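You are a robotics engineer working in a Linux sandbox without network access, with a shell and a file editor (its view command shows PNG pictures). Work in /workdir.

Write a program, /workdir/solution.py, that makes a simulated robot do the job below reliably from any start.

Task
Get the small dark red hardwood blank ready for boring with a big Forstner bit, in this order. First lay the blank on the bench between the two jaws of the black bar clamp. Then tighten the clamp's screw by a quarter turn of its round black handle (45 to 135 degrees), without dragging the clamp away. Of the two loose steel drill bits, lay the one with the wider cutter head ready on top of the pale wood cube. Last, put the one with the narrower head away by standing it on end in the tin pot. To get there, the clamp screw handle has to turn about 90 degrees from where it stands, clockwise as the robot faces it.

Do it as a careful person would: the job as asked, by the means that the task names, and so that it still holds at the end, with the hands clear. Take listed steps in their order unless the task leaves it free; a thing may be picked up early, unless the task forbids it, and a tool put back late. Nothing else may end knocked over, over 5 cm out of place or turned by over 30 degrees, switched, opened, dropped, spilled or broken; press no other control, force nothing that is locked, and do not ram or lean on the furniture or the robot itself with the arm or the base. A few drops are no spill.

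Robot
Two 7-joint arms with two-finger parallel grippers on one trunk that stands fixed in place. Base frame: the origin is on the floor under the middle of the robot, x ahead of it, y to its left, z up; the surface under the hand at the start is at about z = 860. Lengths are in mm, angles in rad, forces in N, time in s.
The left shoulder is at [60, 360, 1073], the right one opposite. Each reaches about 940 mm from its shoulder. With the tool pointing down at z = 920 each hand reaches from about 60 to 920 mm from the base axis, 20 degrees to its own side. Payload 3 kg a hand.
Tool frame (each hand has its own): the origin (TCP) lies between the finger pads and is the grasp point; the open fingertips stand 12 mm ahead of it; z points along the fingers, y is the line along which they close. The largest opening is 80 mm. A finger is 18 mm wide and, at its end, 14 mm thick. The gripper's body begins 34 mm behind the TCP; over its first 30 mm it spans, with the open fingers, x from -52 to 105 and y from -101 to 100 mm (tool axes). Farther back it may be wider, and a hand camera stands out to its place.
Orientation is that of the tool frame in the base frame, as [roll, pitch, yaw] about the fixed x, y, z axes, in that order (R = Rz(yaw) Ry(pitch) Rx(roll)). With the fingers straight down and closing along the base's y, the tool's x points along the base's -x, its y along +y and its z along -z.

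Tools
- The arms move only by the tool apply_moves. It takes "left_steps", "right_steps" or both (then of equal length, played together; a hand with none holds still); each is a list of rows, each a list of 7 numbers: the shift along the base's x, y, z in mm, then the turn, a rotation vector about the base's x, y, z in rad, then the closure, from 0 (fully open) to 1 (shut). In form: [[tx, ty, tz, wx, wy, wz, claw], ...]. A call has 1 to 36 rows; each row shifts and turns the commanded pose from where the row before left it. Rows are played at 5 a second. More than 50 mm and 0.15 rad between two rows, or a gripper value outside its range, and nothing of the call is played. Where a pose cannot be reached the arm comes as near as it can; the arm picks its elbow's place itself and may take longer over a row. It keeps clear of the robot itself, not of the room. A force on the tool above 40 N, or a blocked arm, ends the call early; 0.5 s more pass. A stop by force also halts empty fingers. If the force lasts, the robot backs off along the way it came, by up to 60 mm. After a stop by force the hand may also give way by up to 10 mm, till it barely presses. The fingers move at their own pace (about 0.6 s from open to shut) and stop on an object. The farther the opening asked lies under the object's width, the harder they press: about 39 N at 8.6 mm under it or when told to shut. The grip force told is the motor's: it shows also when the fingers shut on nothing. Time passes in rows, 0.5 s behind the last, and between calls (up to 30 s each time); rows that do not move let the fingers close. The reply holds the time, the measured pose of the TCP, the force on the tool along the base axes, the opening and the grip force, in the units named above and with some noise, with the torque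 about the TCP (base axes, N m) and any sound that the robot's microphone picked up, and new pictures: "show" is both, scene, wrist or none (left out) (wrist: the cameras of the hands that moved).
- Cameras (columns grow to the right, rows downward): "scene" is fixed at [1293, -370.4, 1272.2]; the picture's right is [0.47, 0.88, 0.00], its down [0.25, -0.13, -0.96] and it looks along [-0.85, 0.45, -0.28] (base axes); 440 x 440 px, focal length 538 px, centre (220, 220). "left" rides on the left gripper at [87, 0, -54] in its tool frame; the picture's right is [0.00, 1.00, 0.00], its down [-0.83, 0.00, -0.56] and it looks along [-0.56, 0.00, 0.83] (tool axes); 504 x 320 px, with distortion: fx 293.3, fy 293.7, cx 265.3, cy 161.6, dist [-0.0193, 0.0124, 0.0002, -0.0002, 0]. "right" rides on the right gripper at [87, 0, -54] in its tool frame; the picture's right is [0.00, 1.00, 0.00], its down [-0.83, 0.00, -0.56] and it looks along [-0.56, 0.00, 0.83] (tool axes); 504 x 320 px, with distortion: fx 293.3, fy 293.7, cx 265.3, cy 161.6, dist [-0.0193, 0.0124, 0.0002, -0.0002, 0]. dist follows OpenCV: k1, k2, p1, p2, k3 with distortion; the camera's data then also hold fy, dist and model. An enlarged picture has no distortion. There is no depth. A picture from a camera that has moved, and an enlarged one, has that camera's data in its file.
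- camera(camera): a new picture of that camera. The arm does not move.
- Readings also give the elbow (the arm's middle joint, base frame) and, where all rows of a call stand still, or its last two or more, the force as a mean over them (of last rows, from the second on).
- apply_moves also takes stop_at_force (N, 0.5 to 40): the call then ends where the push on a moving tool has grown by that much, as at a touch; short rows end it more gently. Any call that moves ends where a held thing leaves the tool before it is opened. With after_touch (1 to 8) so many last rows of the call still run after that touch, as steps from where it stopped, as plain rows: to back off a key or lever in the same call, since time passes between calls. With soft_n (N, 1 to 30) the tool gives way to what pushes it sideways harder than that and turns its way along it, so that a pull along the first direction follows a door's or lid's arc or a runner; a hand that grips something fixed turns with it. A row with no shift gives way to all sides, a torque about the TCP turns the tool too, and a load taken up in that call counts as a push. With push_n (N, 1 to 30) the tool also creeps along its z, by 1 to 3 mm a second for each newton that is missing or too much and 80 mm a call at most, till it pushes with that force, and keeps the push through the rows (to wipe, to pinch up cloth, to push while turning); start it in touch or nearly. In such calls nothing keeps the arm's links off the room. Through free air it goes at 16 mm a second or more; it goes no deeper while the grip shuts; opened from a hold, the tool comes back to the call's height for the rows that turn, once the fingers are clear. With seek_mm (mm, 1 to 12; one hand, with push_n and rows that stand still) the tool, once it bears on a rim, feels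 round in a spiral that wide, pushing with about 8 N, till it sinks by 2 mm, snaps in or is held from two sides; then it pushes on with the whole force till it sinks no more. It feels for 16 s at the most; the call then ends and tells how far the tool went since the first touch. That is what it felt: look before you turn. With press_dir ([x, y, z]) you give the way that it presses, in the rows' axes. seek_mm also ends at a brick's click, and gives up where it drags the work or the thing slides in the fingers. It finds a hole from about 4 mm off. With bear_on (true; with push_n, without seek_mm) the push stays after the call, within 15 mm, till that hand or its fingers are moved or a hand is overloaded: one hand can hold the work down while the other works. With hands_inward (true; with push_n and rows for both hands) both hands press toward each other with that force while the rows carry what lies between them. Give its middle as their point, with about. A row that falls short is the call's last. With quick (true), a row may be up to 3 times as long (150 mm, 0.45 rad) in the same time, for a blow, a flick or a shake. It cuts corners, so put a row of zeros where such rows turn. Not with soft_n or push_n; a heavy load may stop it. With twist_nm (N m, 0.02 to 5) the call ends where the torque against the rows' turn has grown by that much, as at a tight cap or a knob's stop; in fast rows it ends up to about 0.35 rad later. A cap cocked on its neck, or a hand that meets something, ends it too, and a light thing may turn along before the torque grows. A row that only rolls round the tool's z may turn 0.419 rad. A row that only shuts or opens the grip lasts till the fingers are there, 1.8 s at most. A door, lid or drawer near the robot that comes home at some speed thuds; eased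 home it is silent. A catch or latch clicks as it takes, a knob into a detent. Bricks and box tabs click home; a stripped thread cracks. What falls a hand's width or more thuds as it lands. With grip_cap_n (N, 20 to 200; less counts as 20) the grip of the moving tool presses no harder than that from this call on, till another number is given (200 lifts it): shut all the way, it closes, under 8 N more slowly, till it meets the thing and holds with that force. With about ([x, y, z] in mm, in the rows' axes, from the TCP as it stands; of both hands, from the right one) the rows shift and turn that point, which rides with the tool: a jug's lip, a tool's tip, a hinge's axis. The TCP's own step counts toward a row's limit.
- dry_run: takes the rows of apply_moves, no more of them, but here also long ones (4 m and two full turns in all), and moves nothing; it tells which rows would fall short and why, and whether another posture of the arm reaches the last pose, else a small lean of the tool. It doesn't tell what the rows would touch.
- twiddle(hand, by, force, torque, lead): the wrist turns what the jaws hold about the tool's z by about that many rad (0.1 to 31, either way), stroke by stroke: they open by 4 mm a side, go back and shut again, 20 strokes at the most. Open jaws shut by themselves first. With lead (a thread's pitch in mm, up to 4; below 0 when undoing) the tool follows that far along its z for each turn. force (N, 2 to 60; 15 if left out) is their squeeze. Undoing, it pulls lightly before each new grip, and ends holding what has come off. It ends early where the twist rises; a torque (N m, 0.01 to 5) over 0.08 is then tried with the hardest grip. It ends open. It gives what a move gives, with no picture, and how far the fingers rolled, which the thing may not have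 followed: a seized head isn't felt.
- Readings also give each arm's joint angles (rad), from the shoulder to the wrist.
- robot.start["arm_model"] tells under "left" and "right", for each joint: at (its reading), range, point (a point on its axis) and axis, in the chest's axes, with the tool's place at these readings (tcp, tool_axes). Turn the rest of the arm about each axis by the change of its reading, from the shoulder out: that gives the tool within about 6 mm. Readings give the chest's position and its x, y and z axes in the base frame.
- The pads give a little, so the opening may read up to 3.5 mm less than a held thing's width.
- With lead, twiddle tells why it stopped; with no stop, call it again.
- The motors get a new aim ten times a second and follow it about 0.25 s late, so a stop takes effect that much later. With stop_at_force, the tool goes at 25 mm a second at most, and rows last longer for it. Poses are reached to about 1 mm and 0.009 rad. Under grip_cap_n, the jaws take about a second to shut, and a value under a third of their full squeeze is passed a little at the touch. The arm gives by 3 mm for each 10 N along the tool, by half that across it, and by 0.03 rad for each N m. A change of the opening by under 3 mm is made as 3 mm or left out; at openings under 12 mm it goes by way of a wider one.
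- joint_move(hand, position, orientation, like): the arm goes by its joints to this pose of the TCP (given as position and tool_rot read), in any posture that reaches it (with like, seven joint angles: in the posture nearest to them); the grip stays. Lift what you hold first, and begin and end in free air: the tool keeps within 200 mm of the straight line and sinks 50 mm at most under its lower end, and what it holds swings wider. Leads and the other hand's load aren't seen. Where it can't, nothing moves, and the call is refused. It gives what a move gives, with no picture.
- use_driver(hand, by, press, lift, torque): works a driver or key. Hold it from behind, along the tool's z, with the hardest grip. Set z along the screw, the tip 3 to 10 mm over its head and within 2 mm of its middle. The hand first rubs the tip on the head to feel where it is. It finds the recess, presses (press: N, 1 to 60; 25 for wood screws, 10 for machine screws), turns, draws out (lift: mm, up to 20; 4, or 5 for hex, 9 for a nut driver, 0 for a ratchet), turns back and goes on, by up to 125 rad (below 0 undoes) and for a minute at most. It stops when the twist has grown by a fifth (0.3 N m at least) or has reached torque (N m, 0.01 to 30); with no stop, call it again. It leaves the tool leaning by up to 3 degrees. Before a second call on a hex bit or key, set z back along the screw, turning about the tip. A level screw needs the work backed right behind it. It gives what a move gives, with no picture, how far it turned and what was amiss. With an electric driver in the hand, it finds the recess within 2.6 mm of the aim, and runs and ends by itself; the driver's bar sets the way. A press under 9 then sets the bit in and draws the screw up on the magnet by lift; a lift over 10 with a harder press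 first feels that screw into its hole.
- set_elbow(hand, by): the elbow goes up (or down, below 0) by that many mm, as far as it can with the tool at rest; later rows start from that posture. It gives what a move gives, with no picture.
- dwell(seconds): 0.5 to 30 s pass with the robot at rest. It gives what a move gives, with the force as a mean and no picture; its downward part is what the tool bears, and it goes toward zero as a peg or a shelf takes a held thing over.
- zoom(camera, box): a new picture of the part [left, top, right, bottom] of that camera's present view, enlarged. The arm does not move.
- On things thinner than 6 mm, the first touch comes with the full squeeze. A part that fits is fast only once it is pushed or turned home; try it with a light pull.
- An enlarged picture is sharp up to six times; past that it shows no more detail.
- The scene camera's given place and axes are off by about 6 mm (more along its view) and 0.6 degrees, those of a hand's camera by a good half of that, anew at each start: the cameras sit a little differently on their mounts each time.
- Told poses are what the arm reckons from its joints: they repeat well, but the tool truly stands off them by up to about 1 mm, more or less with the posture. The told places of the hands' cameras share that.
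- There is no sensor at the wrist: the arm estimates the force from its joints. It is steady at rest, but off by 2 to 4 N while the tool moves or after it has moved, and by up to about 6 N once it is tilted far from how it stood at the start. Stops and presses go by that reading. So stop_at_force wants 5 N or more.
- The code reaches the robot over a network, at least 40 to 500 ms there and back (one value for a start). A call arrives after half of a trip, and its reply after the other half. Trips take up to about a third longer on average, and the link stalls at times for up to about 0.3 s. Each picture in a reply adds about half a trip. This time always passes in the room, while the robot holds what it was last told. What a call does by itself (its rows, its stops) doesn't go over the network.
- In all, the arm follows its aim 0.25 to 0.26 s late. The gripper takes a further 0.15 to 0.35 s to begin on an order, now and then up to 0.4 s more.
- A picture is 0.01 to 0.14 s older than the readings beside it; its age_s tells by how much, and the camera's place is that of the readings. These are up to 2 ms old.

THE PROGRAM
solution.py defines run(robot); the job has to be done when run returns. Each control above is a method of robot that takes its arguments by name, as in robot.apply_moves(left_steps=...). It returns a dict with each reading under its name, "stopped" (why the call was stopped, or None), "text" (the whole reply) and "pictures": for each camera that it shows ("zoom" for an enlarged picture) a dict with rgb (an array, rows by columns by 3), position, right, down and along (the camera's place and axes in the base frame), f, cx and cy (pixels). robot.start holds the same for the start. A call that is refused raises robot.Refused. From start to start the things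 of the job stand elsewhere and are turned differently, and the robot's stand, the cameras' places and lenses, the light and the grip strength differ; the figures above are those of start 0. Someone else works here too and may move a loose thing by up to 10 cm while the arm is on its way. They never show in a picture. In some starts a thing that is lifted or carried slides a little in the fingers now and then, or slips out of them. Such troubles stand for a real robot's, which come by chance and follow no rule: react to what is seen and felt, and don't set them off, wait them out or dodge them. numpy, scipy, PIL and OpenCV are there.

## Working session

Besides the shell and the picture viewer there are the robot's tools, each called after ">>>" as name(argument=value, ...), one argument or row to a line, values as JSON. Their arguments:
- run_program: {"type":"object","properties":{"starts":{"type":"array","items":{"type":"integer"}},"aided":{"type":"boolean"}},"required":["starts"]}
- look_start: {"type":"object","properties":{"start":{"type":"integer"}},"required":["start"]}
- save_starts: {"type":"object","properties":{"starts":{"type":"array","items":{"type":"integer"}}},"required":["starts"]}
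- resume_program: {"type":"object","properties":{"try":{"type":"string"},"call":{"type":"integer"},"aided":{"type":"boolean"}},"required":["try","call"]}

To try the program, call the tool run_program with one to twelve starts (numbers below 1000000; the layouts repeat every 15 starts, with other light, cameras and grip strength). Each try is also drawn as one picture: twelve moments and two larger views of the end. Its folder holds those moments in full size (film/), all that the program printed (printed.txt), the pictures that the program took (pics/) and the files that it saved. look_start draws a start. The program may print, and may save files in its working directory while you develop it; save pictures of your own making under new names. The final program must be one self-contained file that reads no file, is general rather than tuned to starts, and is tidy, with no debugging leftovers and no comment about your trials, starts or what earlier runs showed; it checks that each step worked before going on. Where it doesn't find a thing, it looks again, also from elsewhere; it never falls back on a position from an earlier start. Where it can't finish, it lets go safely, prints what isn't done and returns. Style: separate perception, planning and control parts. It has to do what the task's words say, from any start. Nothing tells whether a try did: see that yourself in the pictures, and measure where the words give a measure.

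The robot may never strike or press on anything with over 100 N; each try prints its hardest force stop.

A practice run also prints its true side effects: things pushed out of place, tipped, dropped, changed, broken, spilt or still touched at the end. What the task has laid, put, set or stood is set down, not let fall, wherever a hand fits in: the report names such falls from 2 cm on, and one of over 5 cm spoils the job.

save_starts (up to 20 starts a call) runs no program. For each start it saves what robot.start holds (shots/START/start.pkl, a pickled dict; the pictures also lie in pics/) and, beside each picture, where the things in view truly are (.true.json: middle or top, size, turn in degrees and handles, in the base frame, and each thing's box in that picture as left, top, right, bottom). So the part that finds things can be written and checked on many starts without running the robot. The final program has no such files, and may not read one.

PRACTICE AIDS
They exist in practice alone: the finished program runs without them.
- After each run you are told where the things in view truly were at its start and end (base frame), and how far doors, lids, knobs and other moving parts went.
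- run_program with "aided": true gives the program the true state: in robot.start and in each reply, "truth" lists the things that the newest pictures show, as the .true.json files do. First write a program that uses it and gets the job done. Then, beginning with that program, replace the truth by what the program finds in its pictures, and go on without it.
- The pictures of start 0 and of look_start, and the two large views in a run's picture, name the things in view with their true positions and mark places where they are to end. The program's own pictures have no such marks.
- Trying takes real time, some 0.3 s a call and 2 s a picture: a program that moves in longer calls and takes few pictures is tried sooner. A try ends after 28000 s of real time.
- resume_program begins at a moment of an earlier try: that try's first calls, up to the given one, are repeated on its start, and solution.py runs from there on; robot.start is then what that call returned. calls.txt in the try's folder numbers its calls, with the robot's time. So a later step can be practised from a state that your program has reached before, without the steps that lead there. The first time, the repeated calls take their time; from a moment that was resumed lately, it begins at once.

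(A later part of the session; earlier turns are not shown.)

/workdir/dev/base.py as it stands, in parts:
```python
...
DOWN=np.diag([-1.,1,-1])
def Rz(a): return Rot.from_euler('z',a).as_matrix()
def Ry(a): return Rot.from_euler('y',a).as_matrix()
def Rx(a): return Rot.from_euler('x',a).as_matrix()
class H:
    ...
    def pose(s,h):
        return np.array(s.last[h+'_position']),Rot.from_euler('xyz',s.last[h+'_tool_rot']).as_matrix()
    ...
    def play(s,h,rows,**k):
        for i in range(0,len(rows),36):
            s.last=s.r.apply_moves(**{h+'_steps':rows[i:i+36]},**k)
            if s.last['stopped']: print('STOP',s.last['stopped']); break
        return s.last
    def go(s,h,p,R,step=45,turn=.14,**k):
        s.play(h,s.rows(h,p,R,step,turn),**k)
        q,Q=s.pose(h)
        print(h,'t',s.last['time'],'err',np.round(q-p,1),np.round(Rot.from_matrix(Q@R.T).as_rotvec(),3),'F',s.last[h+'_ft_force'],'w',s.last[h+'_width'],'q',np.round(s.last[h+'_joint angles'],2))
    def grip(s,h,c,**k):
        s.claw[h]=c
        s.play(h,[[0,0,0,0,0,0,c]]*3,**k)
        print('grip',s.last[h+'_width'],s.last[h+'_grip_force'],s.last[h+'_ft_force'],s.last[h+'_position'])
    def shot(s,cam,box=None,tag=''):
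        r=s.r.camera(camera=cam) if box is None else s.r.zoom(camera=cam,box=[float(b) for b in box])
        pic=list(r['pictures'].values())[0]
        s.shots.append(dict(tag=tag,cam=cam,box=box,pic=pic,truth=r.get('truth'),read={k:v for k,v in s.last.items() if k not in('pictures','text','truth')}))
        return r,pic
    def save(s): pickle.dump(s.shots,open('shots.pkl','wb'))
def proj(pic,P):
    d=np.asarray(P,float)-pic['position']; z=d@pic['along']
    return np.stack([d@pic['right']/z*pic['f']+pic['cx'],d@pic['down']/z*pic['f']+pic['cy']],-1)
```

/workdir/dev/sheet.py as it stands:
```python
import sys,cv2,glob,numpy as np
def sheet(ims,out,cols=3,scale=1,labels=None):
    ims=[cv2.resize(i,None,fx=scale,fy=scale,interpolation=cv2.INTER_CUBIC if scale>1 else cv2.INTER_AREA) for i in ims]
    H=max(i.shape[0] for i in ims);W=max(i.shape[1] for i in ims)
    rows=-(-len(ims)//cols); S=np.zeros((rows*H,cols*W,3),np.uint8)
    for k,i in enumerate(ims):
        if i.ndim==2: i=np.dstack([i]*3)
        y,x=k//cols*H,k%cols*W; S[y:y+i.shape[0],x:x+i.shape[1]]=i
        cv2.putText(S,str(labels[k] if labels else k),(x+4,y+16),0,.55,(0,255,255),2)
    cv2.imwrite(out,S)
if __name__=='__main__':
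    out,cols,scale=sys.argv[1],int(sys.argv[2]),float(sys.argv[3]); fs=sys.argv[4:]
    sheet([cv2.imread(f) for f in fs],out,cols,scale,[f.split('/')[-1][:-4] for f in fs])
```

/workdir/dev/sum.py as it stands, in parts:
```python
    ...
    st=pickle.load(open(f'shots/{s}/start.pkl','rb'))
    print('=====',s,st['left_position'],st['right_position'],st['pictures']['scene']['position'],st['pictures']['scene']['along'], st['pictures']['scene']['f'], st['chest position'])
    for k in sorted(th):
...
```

>>> run_program(
  starts=[0],
)

```text
start 0: the program ran to its end; ended at 27 s after 24 calls; force stops 0; side effects: none; picture: runs/004_start0/film.png
truly, at the start (base frame, mm): red hardwood blank middle [600.0, 118.0, 870.0], turned 24.0 degrees; clamp jaws top [585.0, 186.0, 859.0], turned 180.0 degrees; clamp screw handle middle [427.0, 184.0, 874.0], turned to 0.0 degrees (shut 0.0, open 2880.0); 35 mm Forstner bit middle [508.0, 58.0, 872.0], turned -90.0 degrees; marked block top top [465.0, -56.0, 925.0], turned -118.0 degrees; 20 mm Forstner bit middle [713.0, 89.0, 868.0], turned -90.0 degrees; tin pot middle [897.0, -14.0, 910.0], turned 67.0 degrees; clamp release tab middle [473.0, 238.0, 875.0], turned to -0.0 degrees (shut 0.0, open 7.0); sliding jaw middle [499.0, 231.0, 875.0], slid to -0.0 (shut 100.0, open -60.0); green marker middle [518.0, -157.0, 866.0], turned -118.0 degrees; opener plate middle [577.0, -107.0, 861.0], turned -70.0 degrees; swivel pad middle [528.0, 184.0, 874.0], slid to 0.0 (shut -1.0, open 25.0); orange marker cap middle [606.0, -73.0, 866.0], turned -169.0 degrees; bar clamp middle [537.0, 216.0, 875.0], turned 180.0 degrees; marked wood block middle [465.0, -56.0, 893.0], turned -118.0 degrees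; opener plate middle [663.0, -57.0, 863.0], turned -20.0 degrees
truly, at the end (base frame, mm): red hardwood blank middle [600.0, 118.0, 870.0], turned 24.0 degrees; clamp jaws top [585.0, 186.0, 859.0], turned 180.0 degrees; clamp screw handle middle [427.0, 184.0, 874.0], turned to 0.0 degrees (shut 0.0, open 2880.0); 35 mm Forstner bit middle [508.0, 58.0, 872.0], turned -90.0 degrees; marked block top top [465.0, -56.0, 925.0], turned -118.0 degrees; 20 mm Forstner bit middle [713.0, 89.0, 868.0], turned -90.0 degrees; tin pot middle [897.0, -14.0, 910.0], turned 67.0 degrees; opener plate middle [653.0, -3.0, 863.0], turned 110.0 degrees; black tape wad middle [758.0, 44.0, 863.0], turned -76.0 degrees; parts bag middle [709.0, -27.0, 862.0]; opener plate middle [699.0, -32.0, 863.0], turned -130.0 degrees; bar clamp middle [537.0, 216.0, 875.0], turned 180.0 degrees; opener plate middle [663.0, -57.0, 863.0], turned -20.0 degrees; swivel pad middle [528.0, 184.0, 874.0], slid to 0.0 (shut -1.0, open 25.0); orange marker cap middle [606.0, -73.0, 866.0], turned -169.0 degrees; sliding jaw middle [499.0, 231.0, 875.0], slid to -0.0 (shut 100.0, open -60.0)
truly, parts that move: clamp screw handle turns from 0 (shut) to 2880 (open) degrees: 0 at the start, 0 to 0 on the way, 0 at the end; clamp release tab turns from 0 (shut) to 7 (open) degrees: -0 at the start, -0 to -0 on the way, -0 at the end; sliding jaw slides from 100 (shut) to -60 (open) mm: -0 at the start, -0 to -0 on the way, -0 at the end; swivel pad slides from -1 (shut) to 25 (open) mm: 0 at the start, 0 to 0 on the way, 0 at the end
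right t 1.4 err [-0.2 -0.1  0.3] [ 0.001 -0.001 -0.004] F [0.5, 0.7, 1.2] w 79.9 q [ 0.24  0.06  0.11  1.82 -0.13  1.11  0.7 ]
grip 20.4 0.2 [1.1, 0.2, 1.3] [639.7, -170.0, 1150.1]
{'stopped': None, 'text': 'every row is in reach', 'every row is in reach': '', 'pictures': {}}
right t 7.3 err [-0.6 -0.3 -0.5] [-0.002  0.001  0.007] F [0.5, 1.9, 0.5] w 20.4 q [ 0.2   0.07  0.15  1.82 -0.13  1.12 -0.88]
grip 79.9 0.0 [0.6, 2.0, 0.5] [639.5, -170.4, 1149.4]
{'stopped': None, 'text': 'right hand would fall short: row 1 (row 1: the arm is stretched; short by 417.0 mm and 0.0 rad; no clear posture reaches the last pose from here)', 'right hand would fall short': 'row 1 (row 1: the arm is stretched; short by 417.0 mm and 0.0 rad; no clear posture reaches the last pose from here)', 'pictures': {}}
right t 12.6 err [0.2 0.2 0.6] [-0.001 -0.002 -0.002] F [0.8, 1.2, 0.4] w 79.9 q [ 0.16 -0.24  0.16  2.    0.04  1.38  0.3 ]
left t 14.3 err [-0.   0.1  1. ] [ 0.003 -0.004  0.002] F [-1.5, -0.3, -1.9] w 79.9 q [0.11 0.07 0.17 1.73 0.16 1.91 0.3 ]
left t 16.8 err [-8.9 -0.2 -1.6] [-0.005  0.003  0.002] F [-3.2, -1.1, -0.9] w 79.9 q [0.16 0.9  0.15 0.45 0.07 2.38 0.33]
left t 19.2 err [-0.3  1.   0.6] [ 0.003 -0.001  0.002] F [-1.7, 0.0, -2.8] w 79.9 q [0.24 0.46 0.27 1.46 0.16 1.76 0.51]
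left hand would fall short: row 1 (row 1: joint 7 at its end (1 is at the shoulder); short by 0.0 mm and 0.663 rad; another posture of the arm reaches the last pose)
left hand would fall short: row 1 (row 1: the arm would meet the other arm; short by 0.0 mm and 1.745 rad; another posture of the arm reaches the last pose)
left t 23.1 err [ 0.4 -0.5 -0.4] [ 0.002 -0.006 -0.008] F [0.2, -2.1, -1.8] w 79.9 q [ 0.08 -0.07  0.32  2.07  0.02  1.13 -1.22]
left t 26.2 err [0.4 0.2 0.5] [ 0.006 -0.001  0.001] F [0.1, -2.3, 1.3] w 79.9 q [ 0.1   0.2   0.33  2.03 -0.72  0.46 -2.15]
```

```bash
cd /workdir; cat > dev/m1.py <<'E'
import pickle,sys,numpy as np,cv2
sys.path.insert(0,'dev'); from base import *; from sheet import sheet
S=pickle.load(open('runs/004_start0/shots.pkl','rb'))
def plane(pic,o,a,b,ra,rb,sc,g=10):
    A,B=np.meshgrid(np.arange(ra[0],ra[1],1/sc),np.arange(rb[0],rb[1],1/sc))
    u=proj(pic,o+A[...,None]*a+B[...,None]*b).astype(np.float32)
    im=cv2.remap(pic['rgb'][:,:,::-1],u[...,0]-.5,u[...,1]-.5,cv2.INTER_CUBIC)
    im=(255*(im/255.)**.7).astype(np.uint8)
    ov=im.copy()
    for x in range(-(-ra[0]//g)*g,ra[1],g):
        X=int((x-ra[0])*sc); cv2.line(ov,(X,0),(X,im.shape[0]),(0,255,0) if x%50 else (0,0,255),1)
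    for y in range(-(-rb[0]//g)*g,rb[1],g):
        Y=int((y-rb[0])*sc); cv2.line(ov,(0,Y),(im.shape[1],Y),(0,255,0) if y%50 else (0,0,255),1)
    im=cv2.addWeighted(im,.7,ov,.3,0)
    for x in range(-(-ra[0]//20)*20,ra[1],20): cv2.putText(im,str(x),(int((x-ra[0])*sc)-8,im.shape[0]-4),0,.4,(0,255,255),1)
    for y in range(-(-rb[0]//20)*20,rb[1],20): cv2.putText(im,str(y),(0,int((y-rb[0])*sc)+4),0,.4,(0,255,255),1)
    return im
if __name__=='__main__':
    out=[]
    for i,ax,ra,rb,sc in [(0,1,(-115,115),(-150,30),3.5),(1,1,(-50,50),(-55,25),8),(2,0,(-80,150),(-160,20),3.5),(3,0,(-50,50),(-55,25),8)]:
        s=S[i]; p=np.array(s['read']['right_position']); R=Rot.from_euler('xyz',s['read']['right_tool_rot']).as_matrix()
        out.append(plane(s['pic'],p,R[:,ax],R[:,2],ra,rb,sc))
    sheet(out,'dev/s.png',2)
    ex,ey=np.eye(3)[:2]
    out=[plane(S[4]['pic'],np.array([0,0,874.]),ey,ex,(150,290),(375,500),5),plane(S[5]['pic'],np.array([0,0,874.]),ey,ex,(150,290),(460,585),5),plane(S[6]['pic'],np.array([0,0,874.]),ey,ex,(150,290),(560,685),5),
     plane(S[7]['pic'],np.array([0,0,872.]),ey,ex,(0,120),(450,570),5),plane(S[8]['pic'],np.array([0,0,868.]),ey,ex,(30,150),(655,775),5)]
    sheet(out,'dev/s2.png',3)
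E
python3 dev/m1.py
```

```text
(no output)
```

View /workdir/dev/s.png

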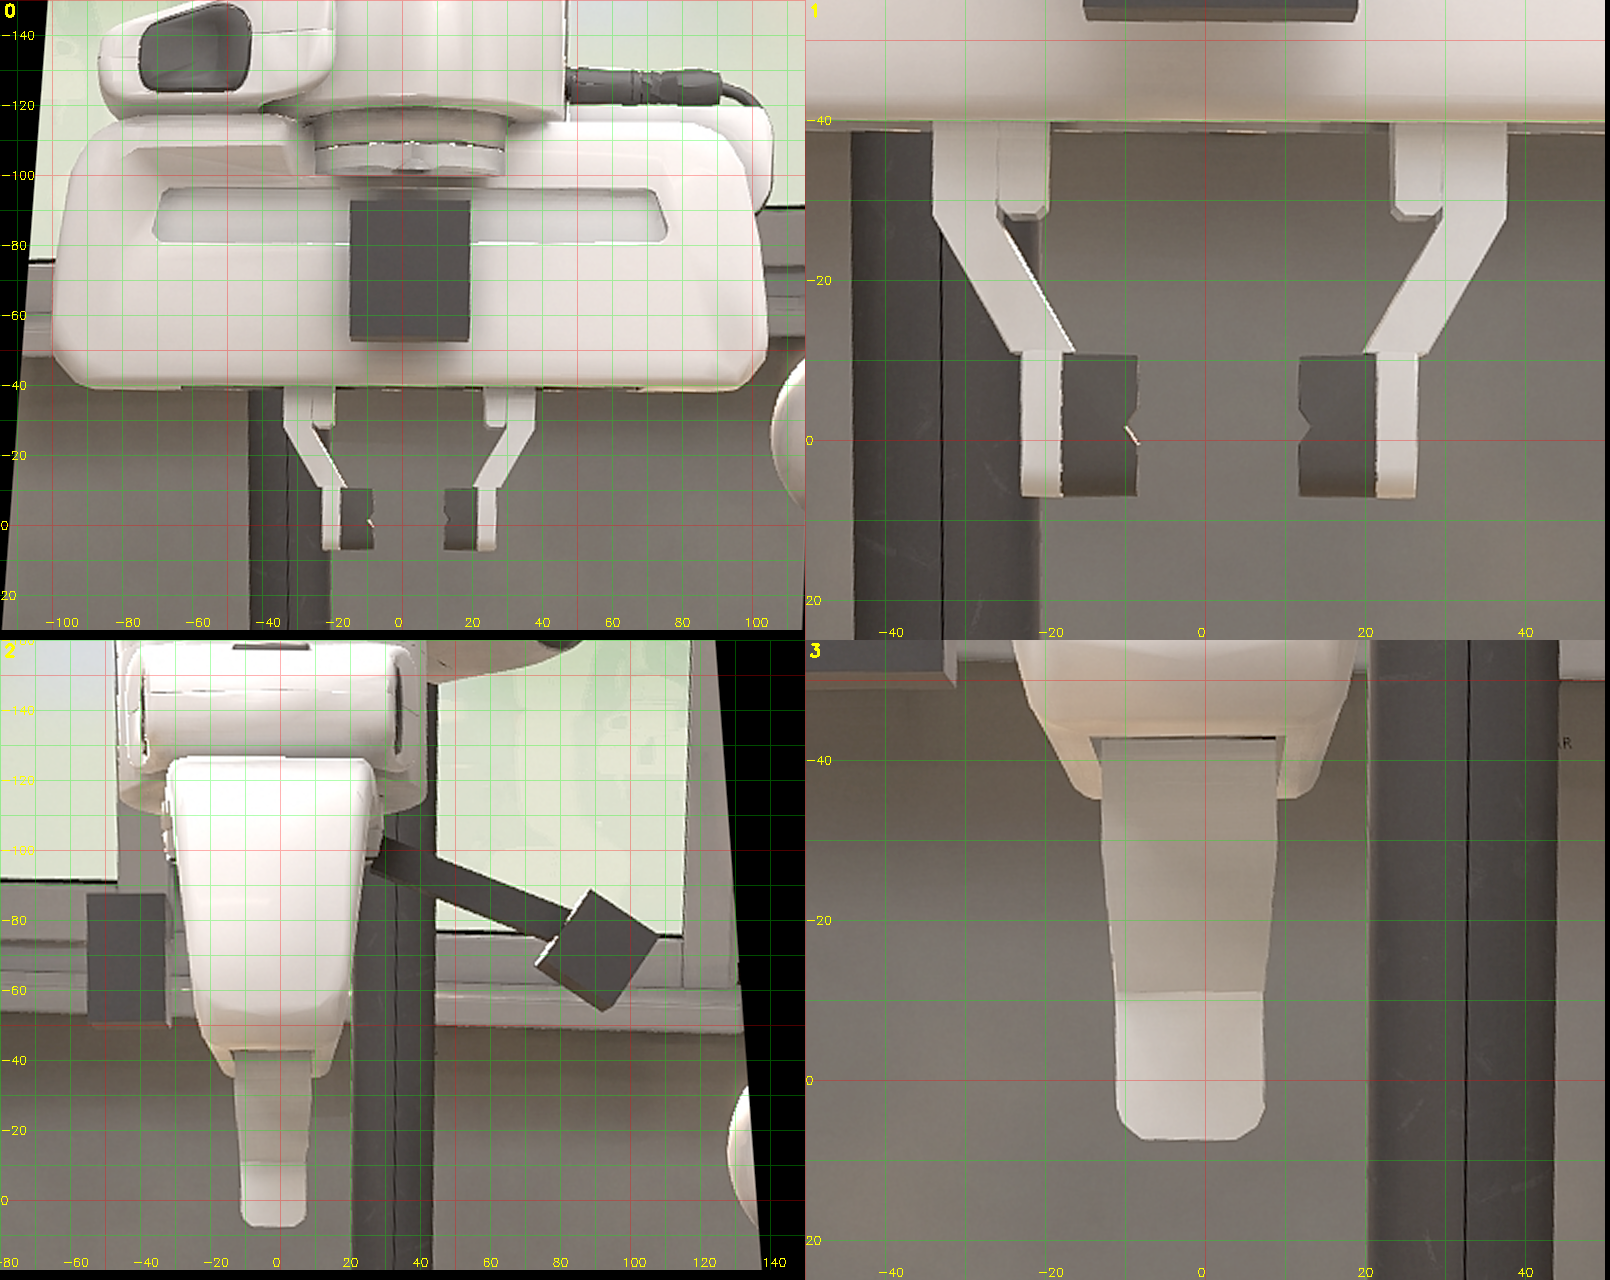

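View /workdir/dev/s2.png

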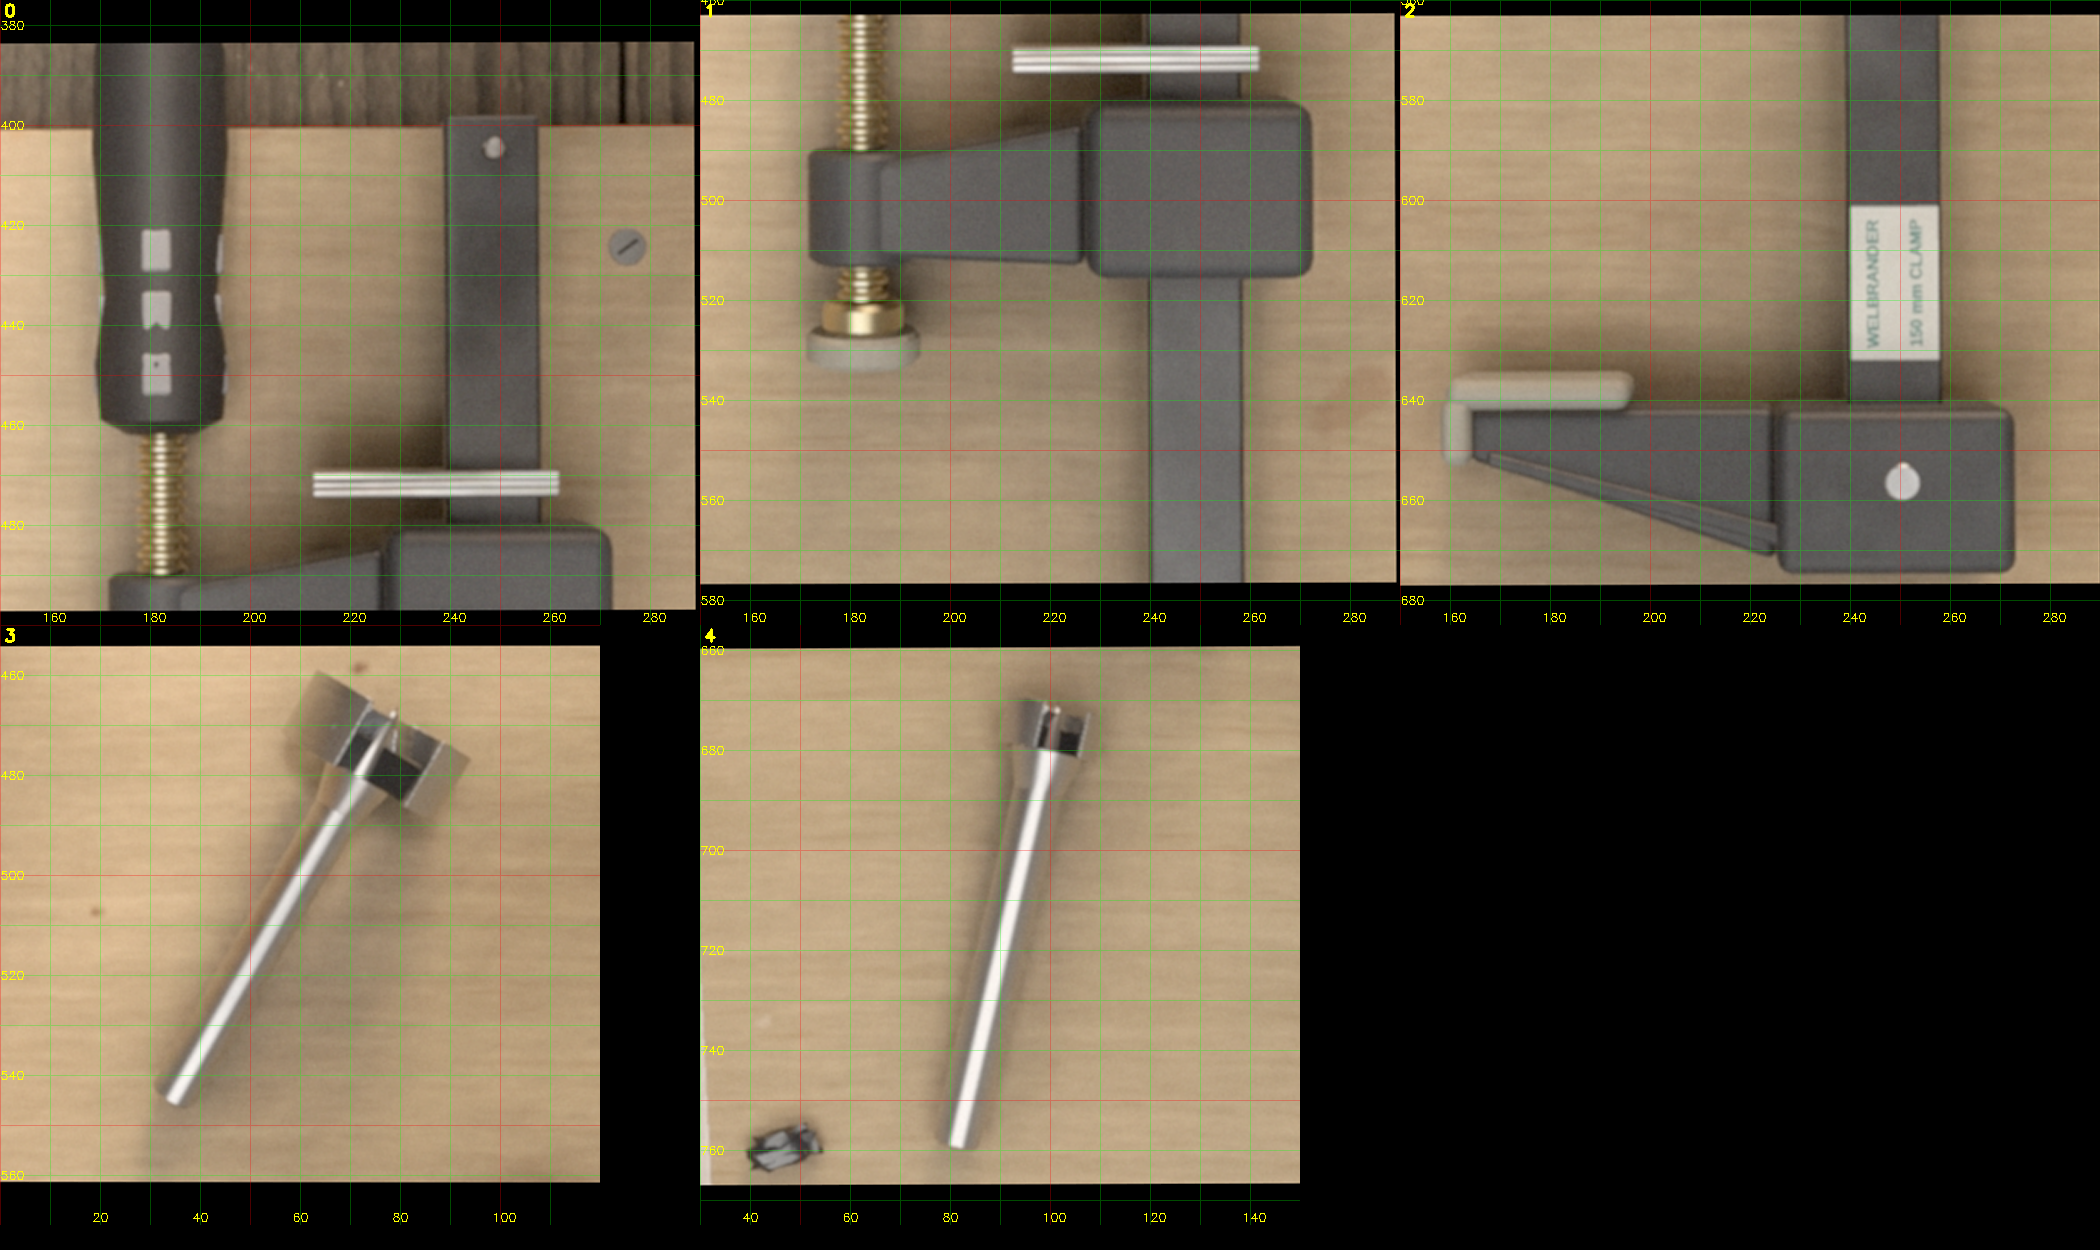

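```bash
cd /workdir; cat > dev/e3.py <<'E'
def T(robot,name):
    for t in robot.start['truth']:
        if t['name']==name: return t
def zs(h,P,half):
    pic=h.r.start['pictures']['scene']; u=proj(pic,P); d=(np.array(P)-pic['position'])@pic['along']; w=half*pic['f']/d
    r,_=h.shot('scene',[max(0,u[0]-w),max(0,u[1]-w),min(440,u[0]+w),min(440,u[1]+w)])
    for t in r['truth']:
        if 'bit' in t['name'] or 'blank' in t['name'] or 'handle' in t['name']: print('    ',t['name'],t['centre'],t.get('yaw'),t.get('tilt'),t.get('now'))
def run(robot):
    h=H(robot); L='left'
    h.go('right',[450,-330,1200],DOWN)
    # bench touch
    h.go(L,[500,330,890],DOWN)
    r=h.play(L,[[0,0,-2,0,0,0,0]]*14,stop_at_force=5); print(r['text'])
    r=robot.dwell(seconds=.5); print(r['left_position'],r['left_ft_force'])
    h.go(L,[500,330,1000],DOWN)
    b=T(robot,'red hardwood blank'); R=Rz(np.radians(b['yaw']))@DOWN; c=np.array(b['centre'])
    h.claw[L]=.4
    h.go(L,c+[0,0,100],R); h.go(L,c+[0,0,5],R,step=25); h.grip(L,1)
    h.go(L,c+[0,0,55],R); j=np.array(T(robot,'clamp jaws')['top'])
    h.go(L,j+[0,0,66],DOWN); h.shot(L); h.go(L,j+[0,0,22],DOWN)
    r=h.play(L,[[0,0,-2,0,0,0,1]]*8,stop_at_force=5); print(r['left_position'],r['left_ft_force'])
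    h.grip(L,.6); h.go(L,j+[0,0,100],DOWN)
    # handle
    a=np.array([410,184,874.]); th=np.radians(15)
    def at(t,up=0): R=Rx(t)@DOWN; return a-R[:,2]*(7+up),R
    h.claw[L]=.5
    h.go(L,*at(-th,70)); h.shot(L); h.go(L,*at(-th,5),step=25)
    h.claw[L]=.58
    h.go(L,*at(-th))
    for k in range(3):
        h.grip(L,1)
        r=h.play(L,[[0,0,0,2*th/6,0,0,1]]*6,about=list(map(float,a-h.pose(L)[0]))); print(r['left_position'],r['left_ft_force'],r['left_ft_torque'])
        zs(h,a,70)
        h.grip(L,.58)
        if k<2: r=h.play(L,[[0,0,0,-2*th/4,0,0,.58]]*4,about=list(map(float,a-h.pose(L)[0])))
    h.go(L,*at(th,70)); h.go(L,*at(0,90)); h.shot(L)
    # big bit
    c=np.array([508,58,872.]); yaw=np.radians(-30); d=Rz(yaw)[:,0]; R=Rz(yaw)@DOWN
    g=c-d*12+[0,0,7]
    h.claw[L]=.5
    h.go(L,g+[0,0,90],R); h.shot(L); h.go(L,g,R,step=25); h.grip(L,1); zs(h,c,70)
    h.go(L,g+[0,0,90],R); h.shot(L)
    top=np.array([465,-56,925.]); R=Rz(np.radians(-118+90+45))@DOWN; d=-R[:,0]
    g2=top-d*8+[0,0,19]
    h.go(L,g2+[0,0,25],R); h.go(L,g2+[0,0,6],R)
    r=h.play(L,[[0,0,-1.5,0,0,0,1]]*8,stop_at_force=5); print(r['left_position'],r['left_ft_force'])
    zs(h,top,70)
    h.grip(L,.75); zs(h,top,70); h.go(L,g2+[0,0,90],R);h.shot(L); robot.dwell(seconds=3); zs(h,top,70)
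    h.save()
E
cat dev/base.py dev/e3.py > solution.py
```

```text
(no output)
```

>>> run_program(
  starts=[0],
  aided=true,
)

```text
start 0: the program ran to its end; ended at 67 s after 53 calls; force stops 0; side effects: none; picture: runs/005_start0/film.png
truly, at the start (base frame, mm): red hardwood blank middle [600.0, 118.0, 870.0], turned 24.0 degrees; clamp jaws top [585.0, 186.0, 859.0], turned 180.0 degrees; clamp screw handle middle [427.0, 184.0, 874.0], turned to 0.0 degrees (shut 0.0, open 2880.0); 35 mm Forstner bit middle [508.0, 58.0, 872.0], turned -90.0 degrees; marked block top top [465.0, -56.0, 925.0], turned -118.0 degrees; 20 mm Forstner bit middle [713.0, 89.0, 868.0], turned -90.0 degrees; tin pot middle [897.0, -14.0, 910.0], turned 67.0 degrees; clamp release tab middle [473.0, 238.0, 875.0], turned to -0.0 degrees (shut 0.0, open 7.0); sliding jaw middle [499.0, 231.0, 875.0], slid to -0.0 (shut 100.0, open -60.0); green marker middle [518.0, -157.0, 866.0], turned -118.0 degrees; opener plate middle [577.0, -107.0, 861.0], turned -70.0 degrees; swivel pad middle [528.0, 184.0, 874.0], slid to 0.0 (shut -1.0, open 25.0); orange marker cap middle [606.0, -73.0, 866.0], turned -169.0 degrees; bar clamp middle [537.0, 216.0, 875.0], turned 180.0 degrees; marked wood block middle [465.0, -56.0, 893.0], turned -118.0 degrees; opener plate middle [663.0, -57.0, 863.0], turned -20.0 degrees
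truly, at the end (base frame, mm): red hardwood blank middle [586.0, 185.0, 870.0], turned 0.0 degrees; clamp jaws top [582.0, 190.0, 859.0], turned -179.0 degrees; clamp screw handle middle [425.0, 185.0, 874.0], turned to 91.5 degrees (shut 0.0, open 2880.0); 35 mm Forstner bit middle [466.0, -55.0, 938.0], turned -32.0 degrees; marked block top top [466.0, -56.0, 925.0], turned -118.0 degrees; 20 mm Forstner bit middle [713.0, 89.0, 868.0], turned -90.0 degrees; tin pot middle [897.0, -14.0, 910.0], turned 67.0 degrees; marked wood block middle [466.0, -56.0, 893.0], turned -118.0 degrees; green marker middle [518.0, -157.0, 866.0], turned -118.0 degrees; opener plate middle [577.0, -107.0, 861.0], turned -70.0 degrees; orange marker cap middle [606.0, -73.0, 866.0], turned -169.0 degrees; opener plate middle [653.0, -3.0, 863.0], turned 110.0 degrees; opener plate middle [663.0, -57.0, 863.0], turned -20.0 degrees; opener plate middle [699.0, -32.0, 863.0], turned -130.0 degrees; swivel pad middle [526.0, 186.0, 874.0], slid to 0.8 (shut -1.0, open 25.0); parts bag middle [709.0, -27.0, 862.0]
truly, parts that move: clamp screw handle turns from 0 (shut) to 2880 (open) degrees: 0 at the start, 0 to 91.5 on the way, 91.5 at the end; clamp release tab turns from 0 (shut) to 7 (open) degrees: -0 at the start, -0 to -0 on the way, -0 at the end; sliding jaw slides from 100 (shut) to -60 (open) mm: -0 at the start, -0.1 to 0.3 on the way, 0 at the end; swivel pad slides from -1 (shut) to 25 (open) mm: 0 at the start, 0 to 0.8 on the way, 0.8 at the end; drill table slides from -4 (shut) to 60 (open) mm: -0 at the start, -0 to -0 on the way, -0 at the end
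ew handle [425.0, 185.0, 874.0] None None 91.5
     35 mm Forstner bit [508.0, 58.0, 872.0] -90.0 99 None
     20 mm Forstner bit [713.0, 89.0, 868.0] -90.0 94 None
grip 33.7 0.1 [-0.4, -1.8, 1.1] [410.0, 182.9, 880.2]
left t 47.1 err [-0.3 -0.1 -0.5] [-0.004  0.003 -0.002] F [-0.7, -0.3, -1.8] w 33.7 q [ 0.15 -0.18  0.44  2.59 -0.18  0.87  0.7 ]
left t 48.2 err [-0.1 -0.7  0.2] [ 0.004 -0.003  0.002] F [-0.7, -2.4, -1.2] w 33.7 q [ 0.2  -0.33  0.28  2.7   0.12  0.76  0.38]
left t 50.1 err [0.6 0.5 0. ] [ 0.007  0.004 -0.   ] F [-1.7, -1.5, 1.9] w 39.6 q [ 0.26  0.08  0.34  2.26 -0.04  0.82  0.1 ]
left t 51.8 err [ 1.  -1.8  8.5] [-0.045  0.01  -0.002] F [-2.1, -0.9, 19.5] w 39.6 q [ 0.25  0.25  0.34  2.3  -0.07  0.59  0.1 ]
grip 8.1 39.0 [-3.5, -0.6, 18.9] [498.7, 62.0, 887.1]
     red hardwood blank [586.0, 185.0, 870.0] 0.0 0 None
     clamp screw handle [425.0, 185.0, 874.0] None None 91.5
     35 mm Forstner bit [507.0, 56.0, 872.0] -92.0 99 None
     20 mm Forstner bit [713.0, 89.0, 868.0] -90.0 94 None
left t 55.4 err [-1.3  2.2 -9. ] [ 0.042 -0.014  0.008] F [-0.6, -2.0, -3.6] w 8.1 q [ 0.28  0.1   0.33  2.26 -0.1   0.8   0.16]
left t 57.6 err [-0.   0.3  0.4] [ 0.003  0.001 -0.011] F [0.0, -0.3, -1.4] w 8.1 q [ 0.47  0.22  0.35  2.08 -0.1   0.86  1.17]
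left t 58.5 err [-0.  -1.4  2.7] [0.002 0.    0.007] F [-1.1, 1.3, 3.7] w 8.1 q [ 0.48  0.25  0.35  2.09 -0.12  0.83  1.2 ]
STOP stopped in row 3 (left hand): the force on the tool changed by as much as was asked; the commanded pose now lies on the row's line, as far along as the tool got
[457.4, -59.8, 952.8] [0.3, 0.5, 1.5]
     red hardwood blank [586.0, 185.0, 870.0] 0.0 0 None
     clamp screw handle [425.0, 185.0, 874.0] None None 91.5
     35 mm Forstner bit [467.0, -57.0, 938.0] -49.0 99 None
     20 mm Forstner bit [713.0, 89.0, 868.0] -90.0 94 None
grip 20.4 0.1 [0.4, 0.2, 0.8] [457.4, -59.8, 952.8]
     red hardwood blank [586.0, 185.0, 870.0] 0.0 0 None
     clamp screw handle [425.0, 185.0, 874.0] None None 91.5
     35 mm Forstner bit [466.0, -55.0, 938.0] -32.0 99 None
     20 mm Forstner bit [713.0, 89.0, 868.0] -90.0 94 None
left t 62.9 err [ 0.6  1.4 -0.1] [-0.008  0.002 -0.   ] F [0.4, 0.4, 0.3] w 20.4 q [ 0.46  0.13  0.36  2.02 -0.04  1.    1.14]
     red hardwood blank [586.0, 185.0, 870.0] 0.0 0 None
     clamp screw handle [425.0, 185.0, 874.0] None None 91.5
     35 mm Forstner bit [466.0, -55.0, 938.0] -32.0 99 None
     20 mm Forstner bit [713.0, 89.0, 868.0] -90.0 94 None
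```

```bash
cd /workdir; head -52 runs/005_start0/printed.txt | grep -v "Forstner\|blank" | cut -c1-200; python3 dev/sheet.py dev/s.png 4 .8 $(ls runs/005_start0/pics/*.png | grep -v 000_)
```

```text
right t 1.7 err [-0.2  0.3 -0.2] [ 0.004 -0.003 -0.002] F [0.8, 0.9, 0.1] w 79.9 q [ 0.12 -0.54 -0.03  2.27 -0.01  1.4   0.09]
left t 4.0 err [ 0.1 -0.6  1.6] [ 0.     0.002 -0.001] F [-1.6, -1.4, -0.4] w 79.9 q [ 0.01  0.02  0.06  2.59 -0.    0.53  0.07]
STOP stopped in row 8 (left hand): the force on the tool changed by as much as was asked; the commanded pose now lies on the row's line, as far along as the tool got
time: 6.3
left_position: [500.1, 330.4, 878.0]
left_tool_rot: [-3.14, 0.0, 3.141]
left_ft_force: [1.1, -2.0, 0.6]
left_ft_torque: [0.26, 0.0, 0.04]
left_width: 79.9
left_grip_force: 0.1
left_joint angles: [0.012, 0.051, 0.054, 2.597, -0.003, 0.494, 0.07]
left_elbow: [158.0, 353.8, 1384.1]
right_position: [449.9, -329.3, 1200.2]
right_tool_rot: [3.141, 0.002, 3.14]
right_ft_force: [0.9, 0.7, -0.2]
right_ft_torque: [-0.18, 0.3, -0.12]
right_width: 79.9
right_grip_force: 0.0
right_joint angles: [0.117, -0.532, -0.031, 2.264, -0.016, 1.408, 0.094]
right_elbow: [-29.0, -373.0, 1387.2]
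left joints allow a turn about the tool's z of: [3.665, -1.92]
chest position: [0.0, -0.1, 1072.9]
chest axes: [[1.0, 0.0, 0.0], [0.0, 1.0, 0.0], [0.0, 0.0, 1.0]]
stopped in row 8 (left hand): the force on the tool changed by as much as was asked; the commanded pose now lies on the row's line, as far along as the tool got
[499.7, 330.0, 878.2] [1.5, -0.1, 0.8]
left t 8.8 err [ 0.  -1.3  0. ] [ 0.    -0.001 -0.001] F [-0.4, 0.1, -1.8] w 79.9 q [ 0.02 -0.22  0.05  2.52  0.02  0.85  0.06]
left t 10.7 err [0.6 0.1 0.6] [0.003 0.004 0.007] F [-0.9, -1.4, 1.1] w 48.1 q [ 0.2   0.25  0.23  2.01 -0.08  0.89  0.9 ]
left t 12.1 err [-0.4  1.1 -0.3] [-0.002 -0.005 -0.005] F [-1.1, 2.1, 1.0] w 48.1 q [ 0.22  0.41  0.2   2.07 -0.13  0.67  0.92]
grip 21.8 38.7 [-1.0, 2.3, 0.4] [599.3, 118.8, 874.6]
left t 14.9 err [0.8 0.2 0.5] [0.001 0.001 0.004] F [1.2, -0.6, -2.2] w 21.8 q [ 0.21  0.32  0.22  2.05 -0.1   0.78  0.91]
left t 16.4 err [-0.4 -0.8 -0.3] [-0.002  0.005 -0.002] F [-1.0, -1.9, -0.1] w 21.8 q [ 0.08  0.22  0.25  2.2  -0.08  0.74  0.37]
left t 17.6 err [-0.2 -0.2  0. ] [0.004 0.    0.002] F [-1.5, 0.5, -1.6] w 21.8 q [ 0.09  0.31  0.22  2.21 -0.12  0.64  0.41]
STOP stopped in row 6 (left hand): the force on the tool changed by as much as was asked; the commanded pose now lies on the row's line, as far along as the tool got
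[585.3, 185.7, 874.8] [-2.0, 0.3, -0.7]
grip 31.8 0.1 [-2.1, 0.2, -1.1] [585.3, 185.7, 874.8]
left t 22.2 err [-0.2  0.8 -0.4] [-0.008  0.    -0.006] F [0.2, 0.3, 0.1] w 31.8 q [ 0.07  0.16  0.25  2.18 -0.04  0.8   0.34]
left t 23.7 err [ 0.3  0.3 -0.6] [ 0.009 -0.002  0.008] F [0.8, 0.7, -0.4] w 40.0 q [ 0.15 -0.33  0.23  2.79  0.53  0.64 -0.04]
left t 25.3 err [-0.2 -0.5  1.4] [-0.002  0.002 -0.004] F [0.9, -2.4, 0.3] w 40.0 q [ 0.22 -0.11  0.24  2.78  0.67  0.44 -0.15]
left t 26.7 err [ 0.4  0.5 -0.4] [-0.002  0.002 -0.004] F [-0.7, -2.7, 1.0] w 34.0 q [ 0.22 -0.09  0.24  2.78  0.68  0.42 -0.16]
grip 26.3 38.8 [-0.4, -3.8, 1.3] [410.5, 186.2, 880.7]
[409.7, 182.8, 880.9] [0.5, 0.4, 1.4] [-0.02, -0.31, 0.12]
     clamp screw handle [426.0, 184.0, 874.0] None None 32.6
grip 33.3 0.1 [1.0, 0.0, 0.0] [410.3, 182.3, 880.8]
grip 26.6 38.7 [-0.8, -0.7, 0.5] [410.0, 185.9, 880.2]
[409.6, 183.0, 880.0] [-1.6, -0.8, -1.1] [0.15, -0.29, 0.33]
     clamp screw handle [426.0, 184.0, 874.0] None None 62.2
```

View /workdir/dev/s.png

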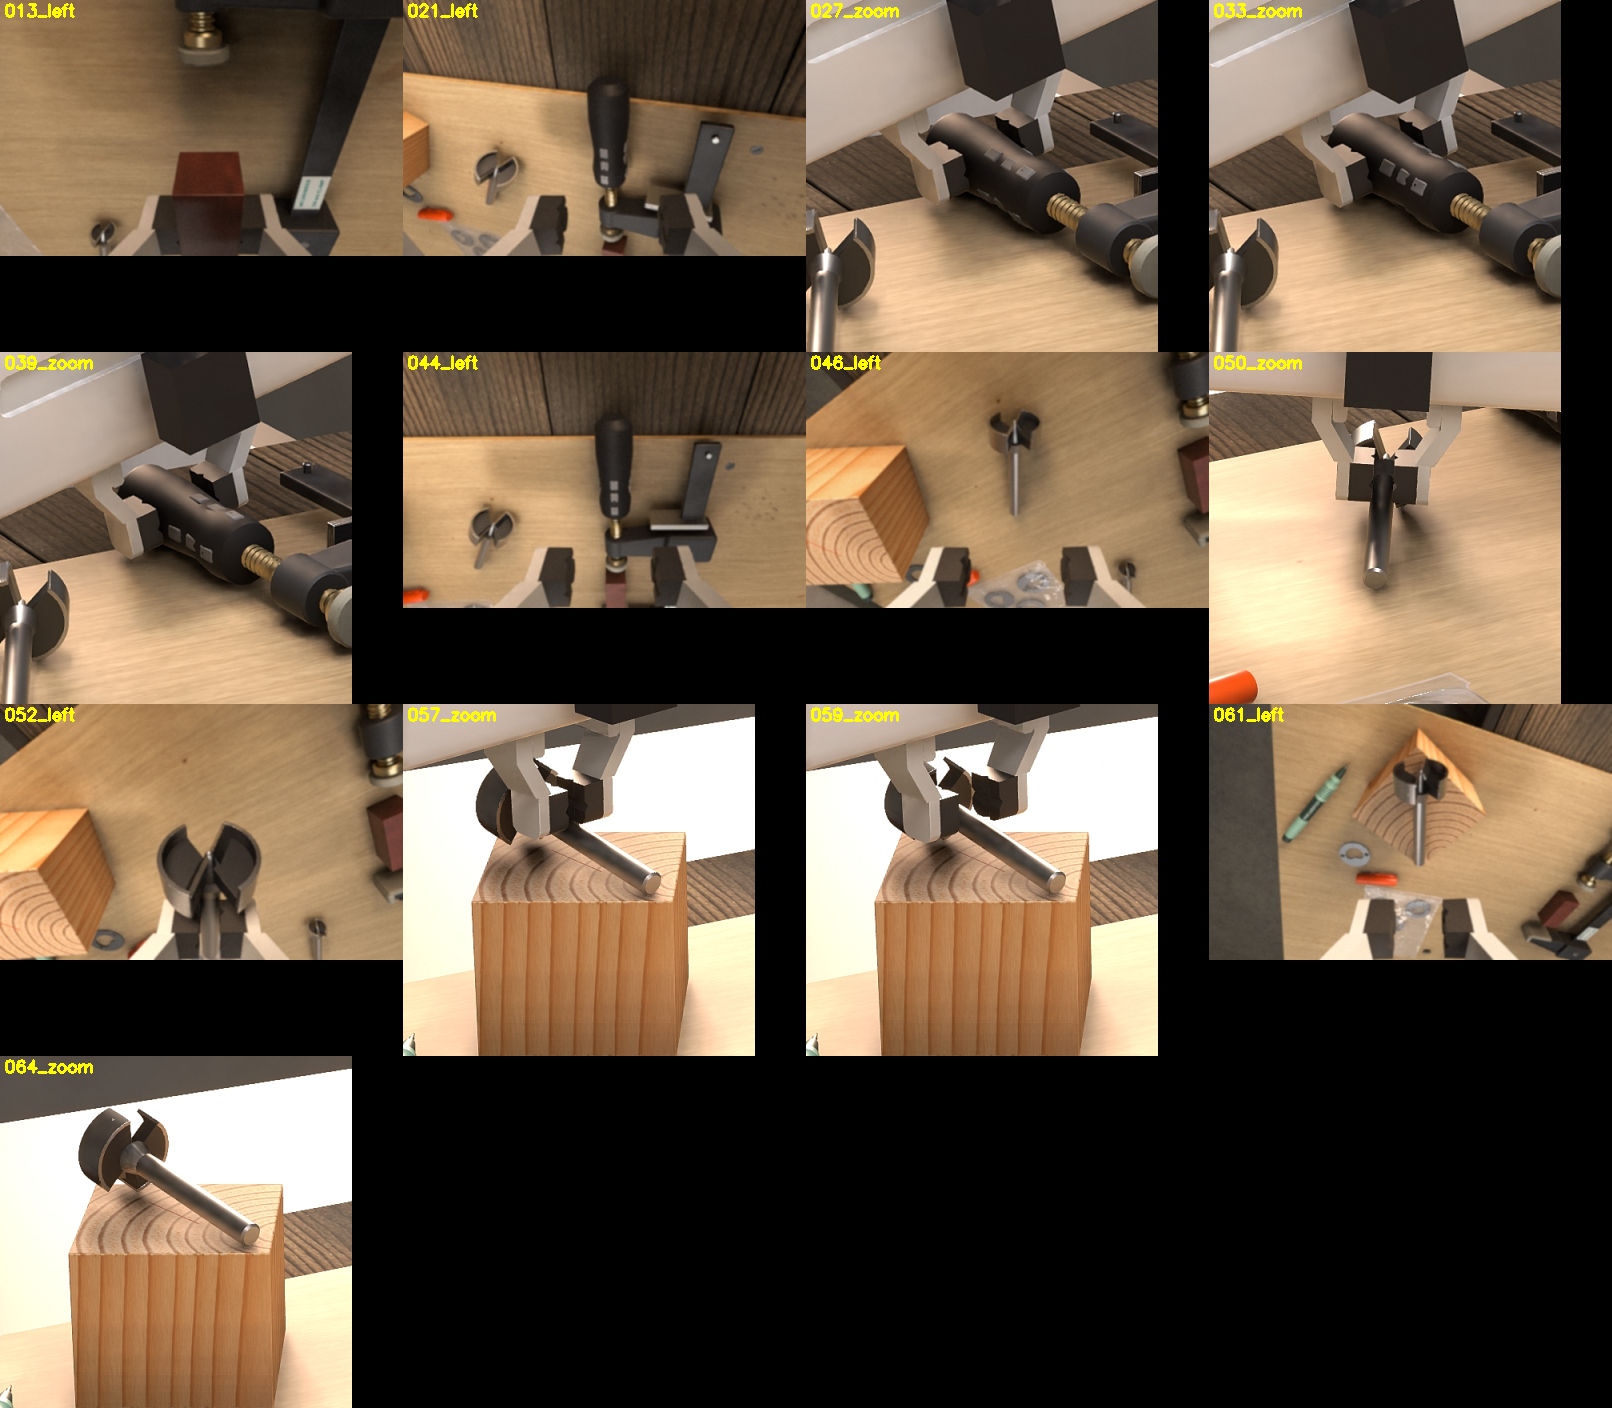

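```bash
cd /workdir; cat > dev/e4.py <<'E'
def T(robot,name):
    for t in robot.start['truth']:
        if t['name']==name: return t
def zs(h,P,half):
    pic=h.r.start['pictures']['scene']; u=proj(pic,P); d=(np.array(P)-pic['position'])@pic['along']; w=half*pic['f']/d
    r,_=h.shot('scene',[max(0,u[0]-w),max(0,u[1]-w),min(440,u[0]+w),min(440,u[1]+w)])
    pt(r)
def pt(r):
    for t in r['truth']:
        if '20 mm' in t['name'] or 'pot' in t['name']: print('    ',t['name'],t['centre'],t.get('yaw'),t.get('tilt'),t.get('foot_top_z'))
def run(robot):
    h=H(robot); pot=np.array(T(robot,'tin pot')['centre']); c=np.array(T(robot,'20 mm Forstner bit')['centre'])
    sh={'left':np.array([60,360]),'right':np.array([60,-360])}
    L=min(sh,key=lambda k:np.linalg.norm(pot[:2]-sh[k])); O='left' if L=='right' else 'right'; sg=1 if L=='right' else -1
    h.go(O,[400,sg*330,1200],DOWN)
    yaw=np.radians(-12.3); d=Rz(yaw)[:,0]; al=np.radians(30)
    head=c-d*39; g=head-d*3; g[2]=860+2+12*np.cos(al)+9*np.sin(al)-1.5
    R=Rz(yaw)@Ry(-al)@Rz(np.pi)@DOWN
    h.claw[L]=.55
    h.go(L,[600,g[1],1080],Rz(sg*1.6)@DOWN)
    h.go(L,g+[-20,0,110],R); h.shot(L); h.go(L,g+[0,0,20],R); h.go(L,g,R,step=10); h.grip(L,1); zs(h,g,80)
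    h.go(L,g+[0,0,60],R); pt(h.shot(L)[0])
    v=pot[:2]-sh[L]; az=np.arctan2(v[1],v[0]); e=Rz(az)[:,0]
    mid=pot-e*200; mid[2]=1070
    h.go(L,mid,Rz(az+sg*1.6)@DOWN); h.go(L,mid,Rz(az)@DOWN); pt(h.shot(L)[0])
    tau=np.pi/2-al-np.radians(4.)
    R=Rz(az)@Ry(-tau)@DOWN
    p=pot-e*0; p[2]=1070
    h.go(L,p-e*5,R); pt(h.shot(L)[0]); p[2]=985; h.go(L,p,R); zs(h,p,100)
    r=h.play(L,[[0,0,-2,0,0,0,1]]*11,stop_at_force=7); print(r[L+'_position'],r[L+'_ft_force']); zs(h,p,100)
    h.grip(L,1-27/80); zs(h,p,100)
    p[2]=1000; h.go(L,p,R); p[2]=1080; h.go(L,p-e*120,Rz(az)@Ry(-.1)@DOWN); pt(h.shot(L)[0])
    h.go(L,pot+[0,0,170]-e*90,Rz(az+sg*1.6)@Ry(-.0)@DOWN)
    h.go(L,pot+[0,0,170]-e*50,Rz(az)@Ry(-.6)@Rz(np.pi)@DOWN); pt(h.shot(L)[0])
    h.save()
E
cat dev/base.py dev/e4.py > solution.py
```

```text
(no output)
```

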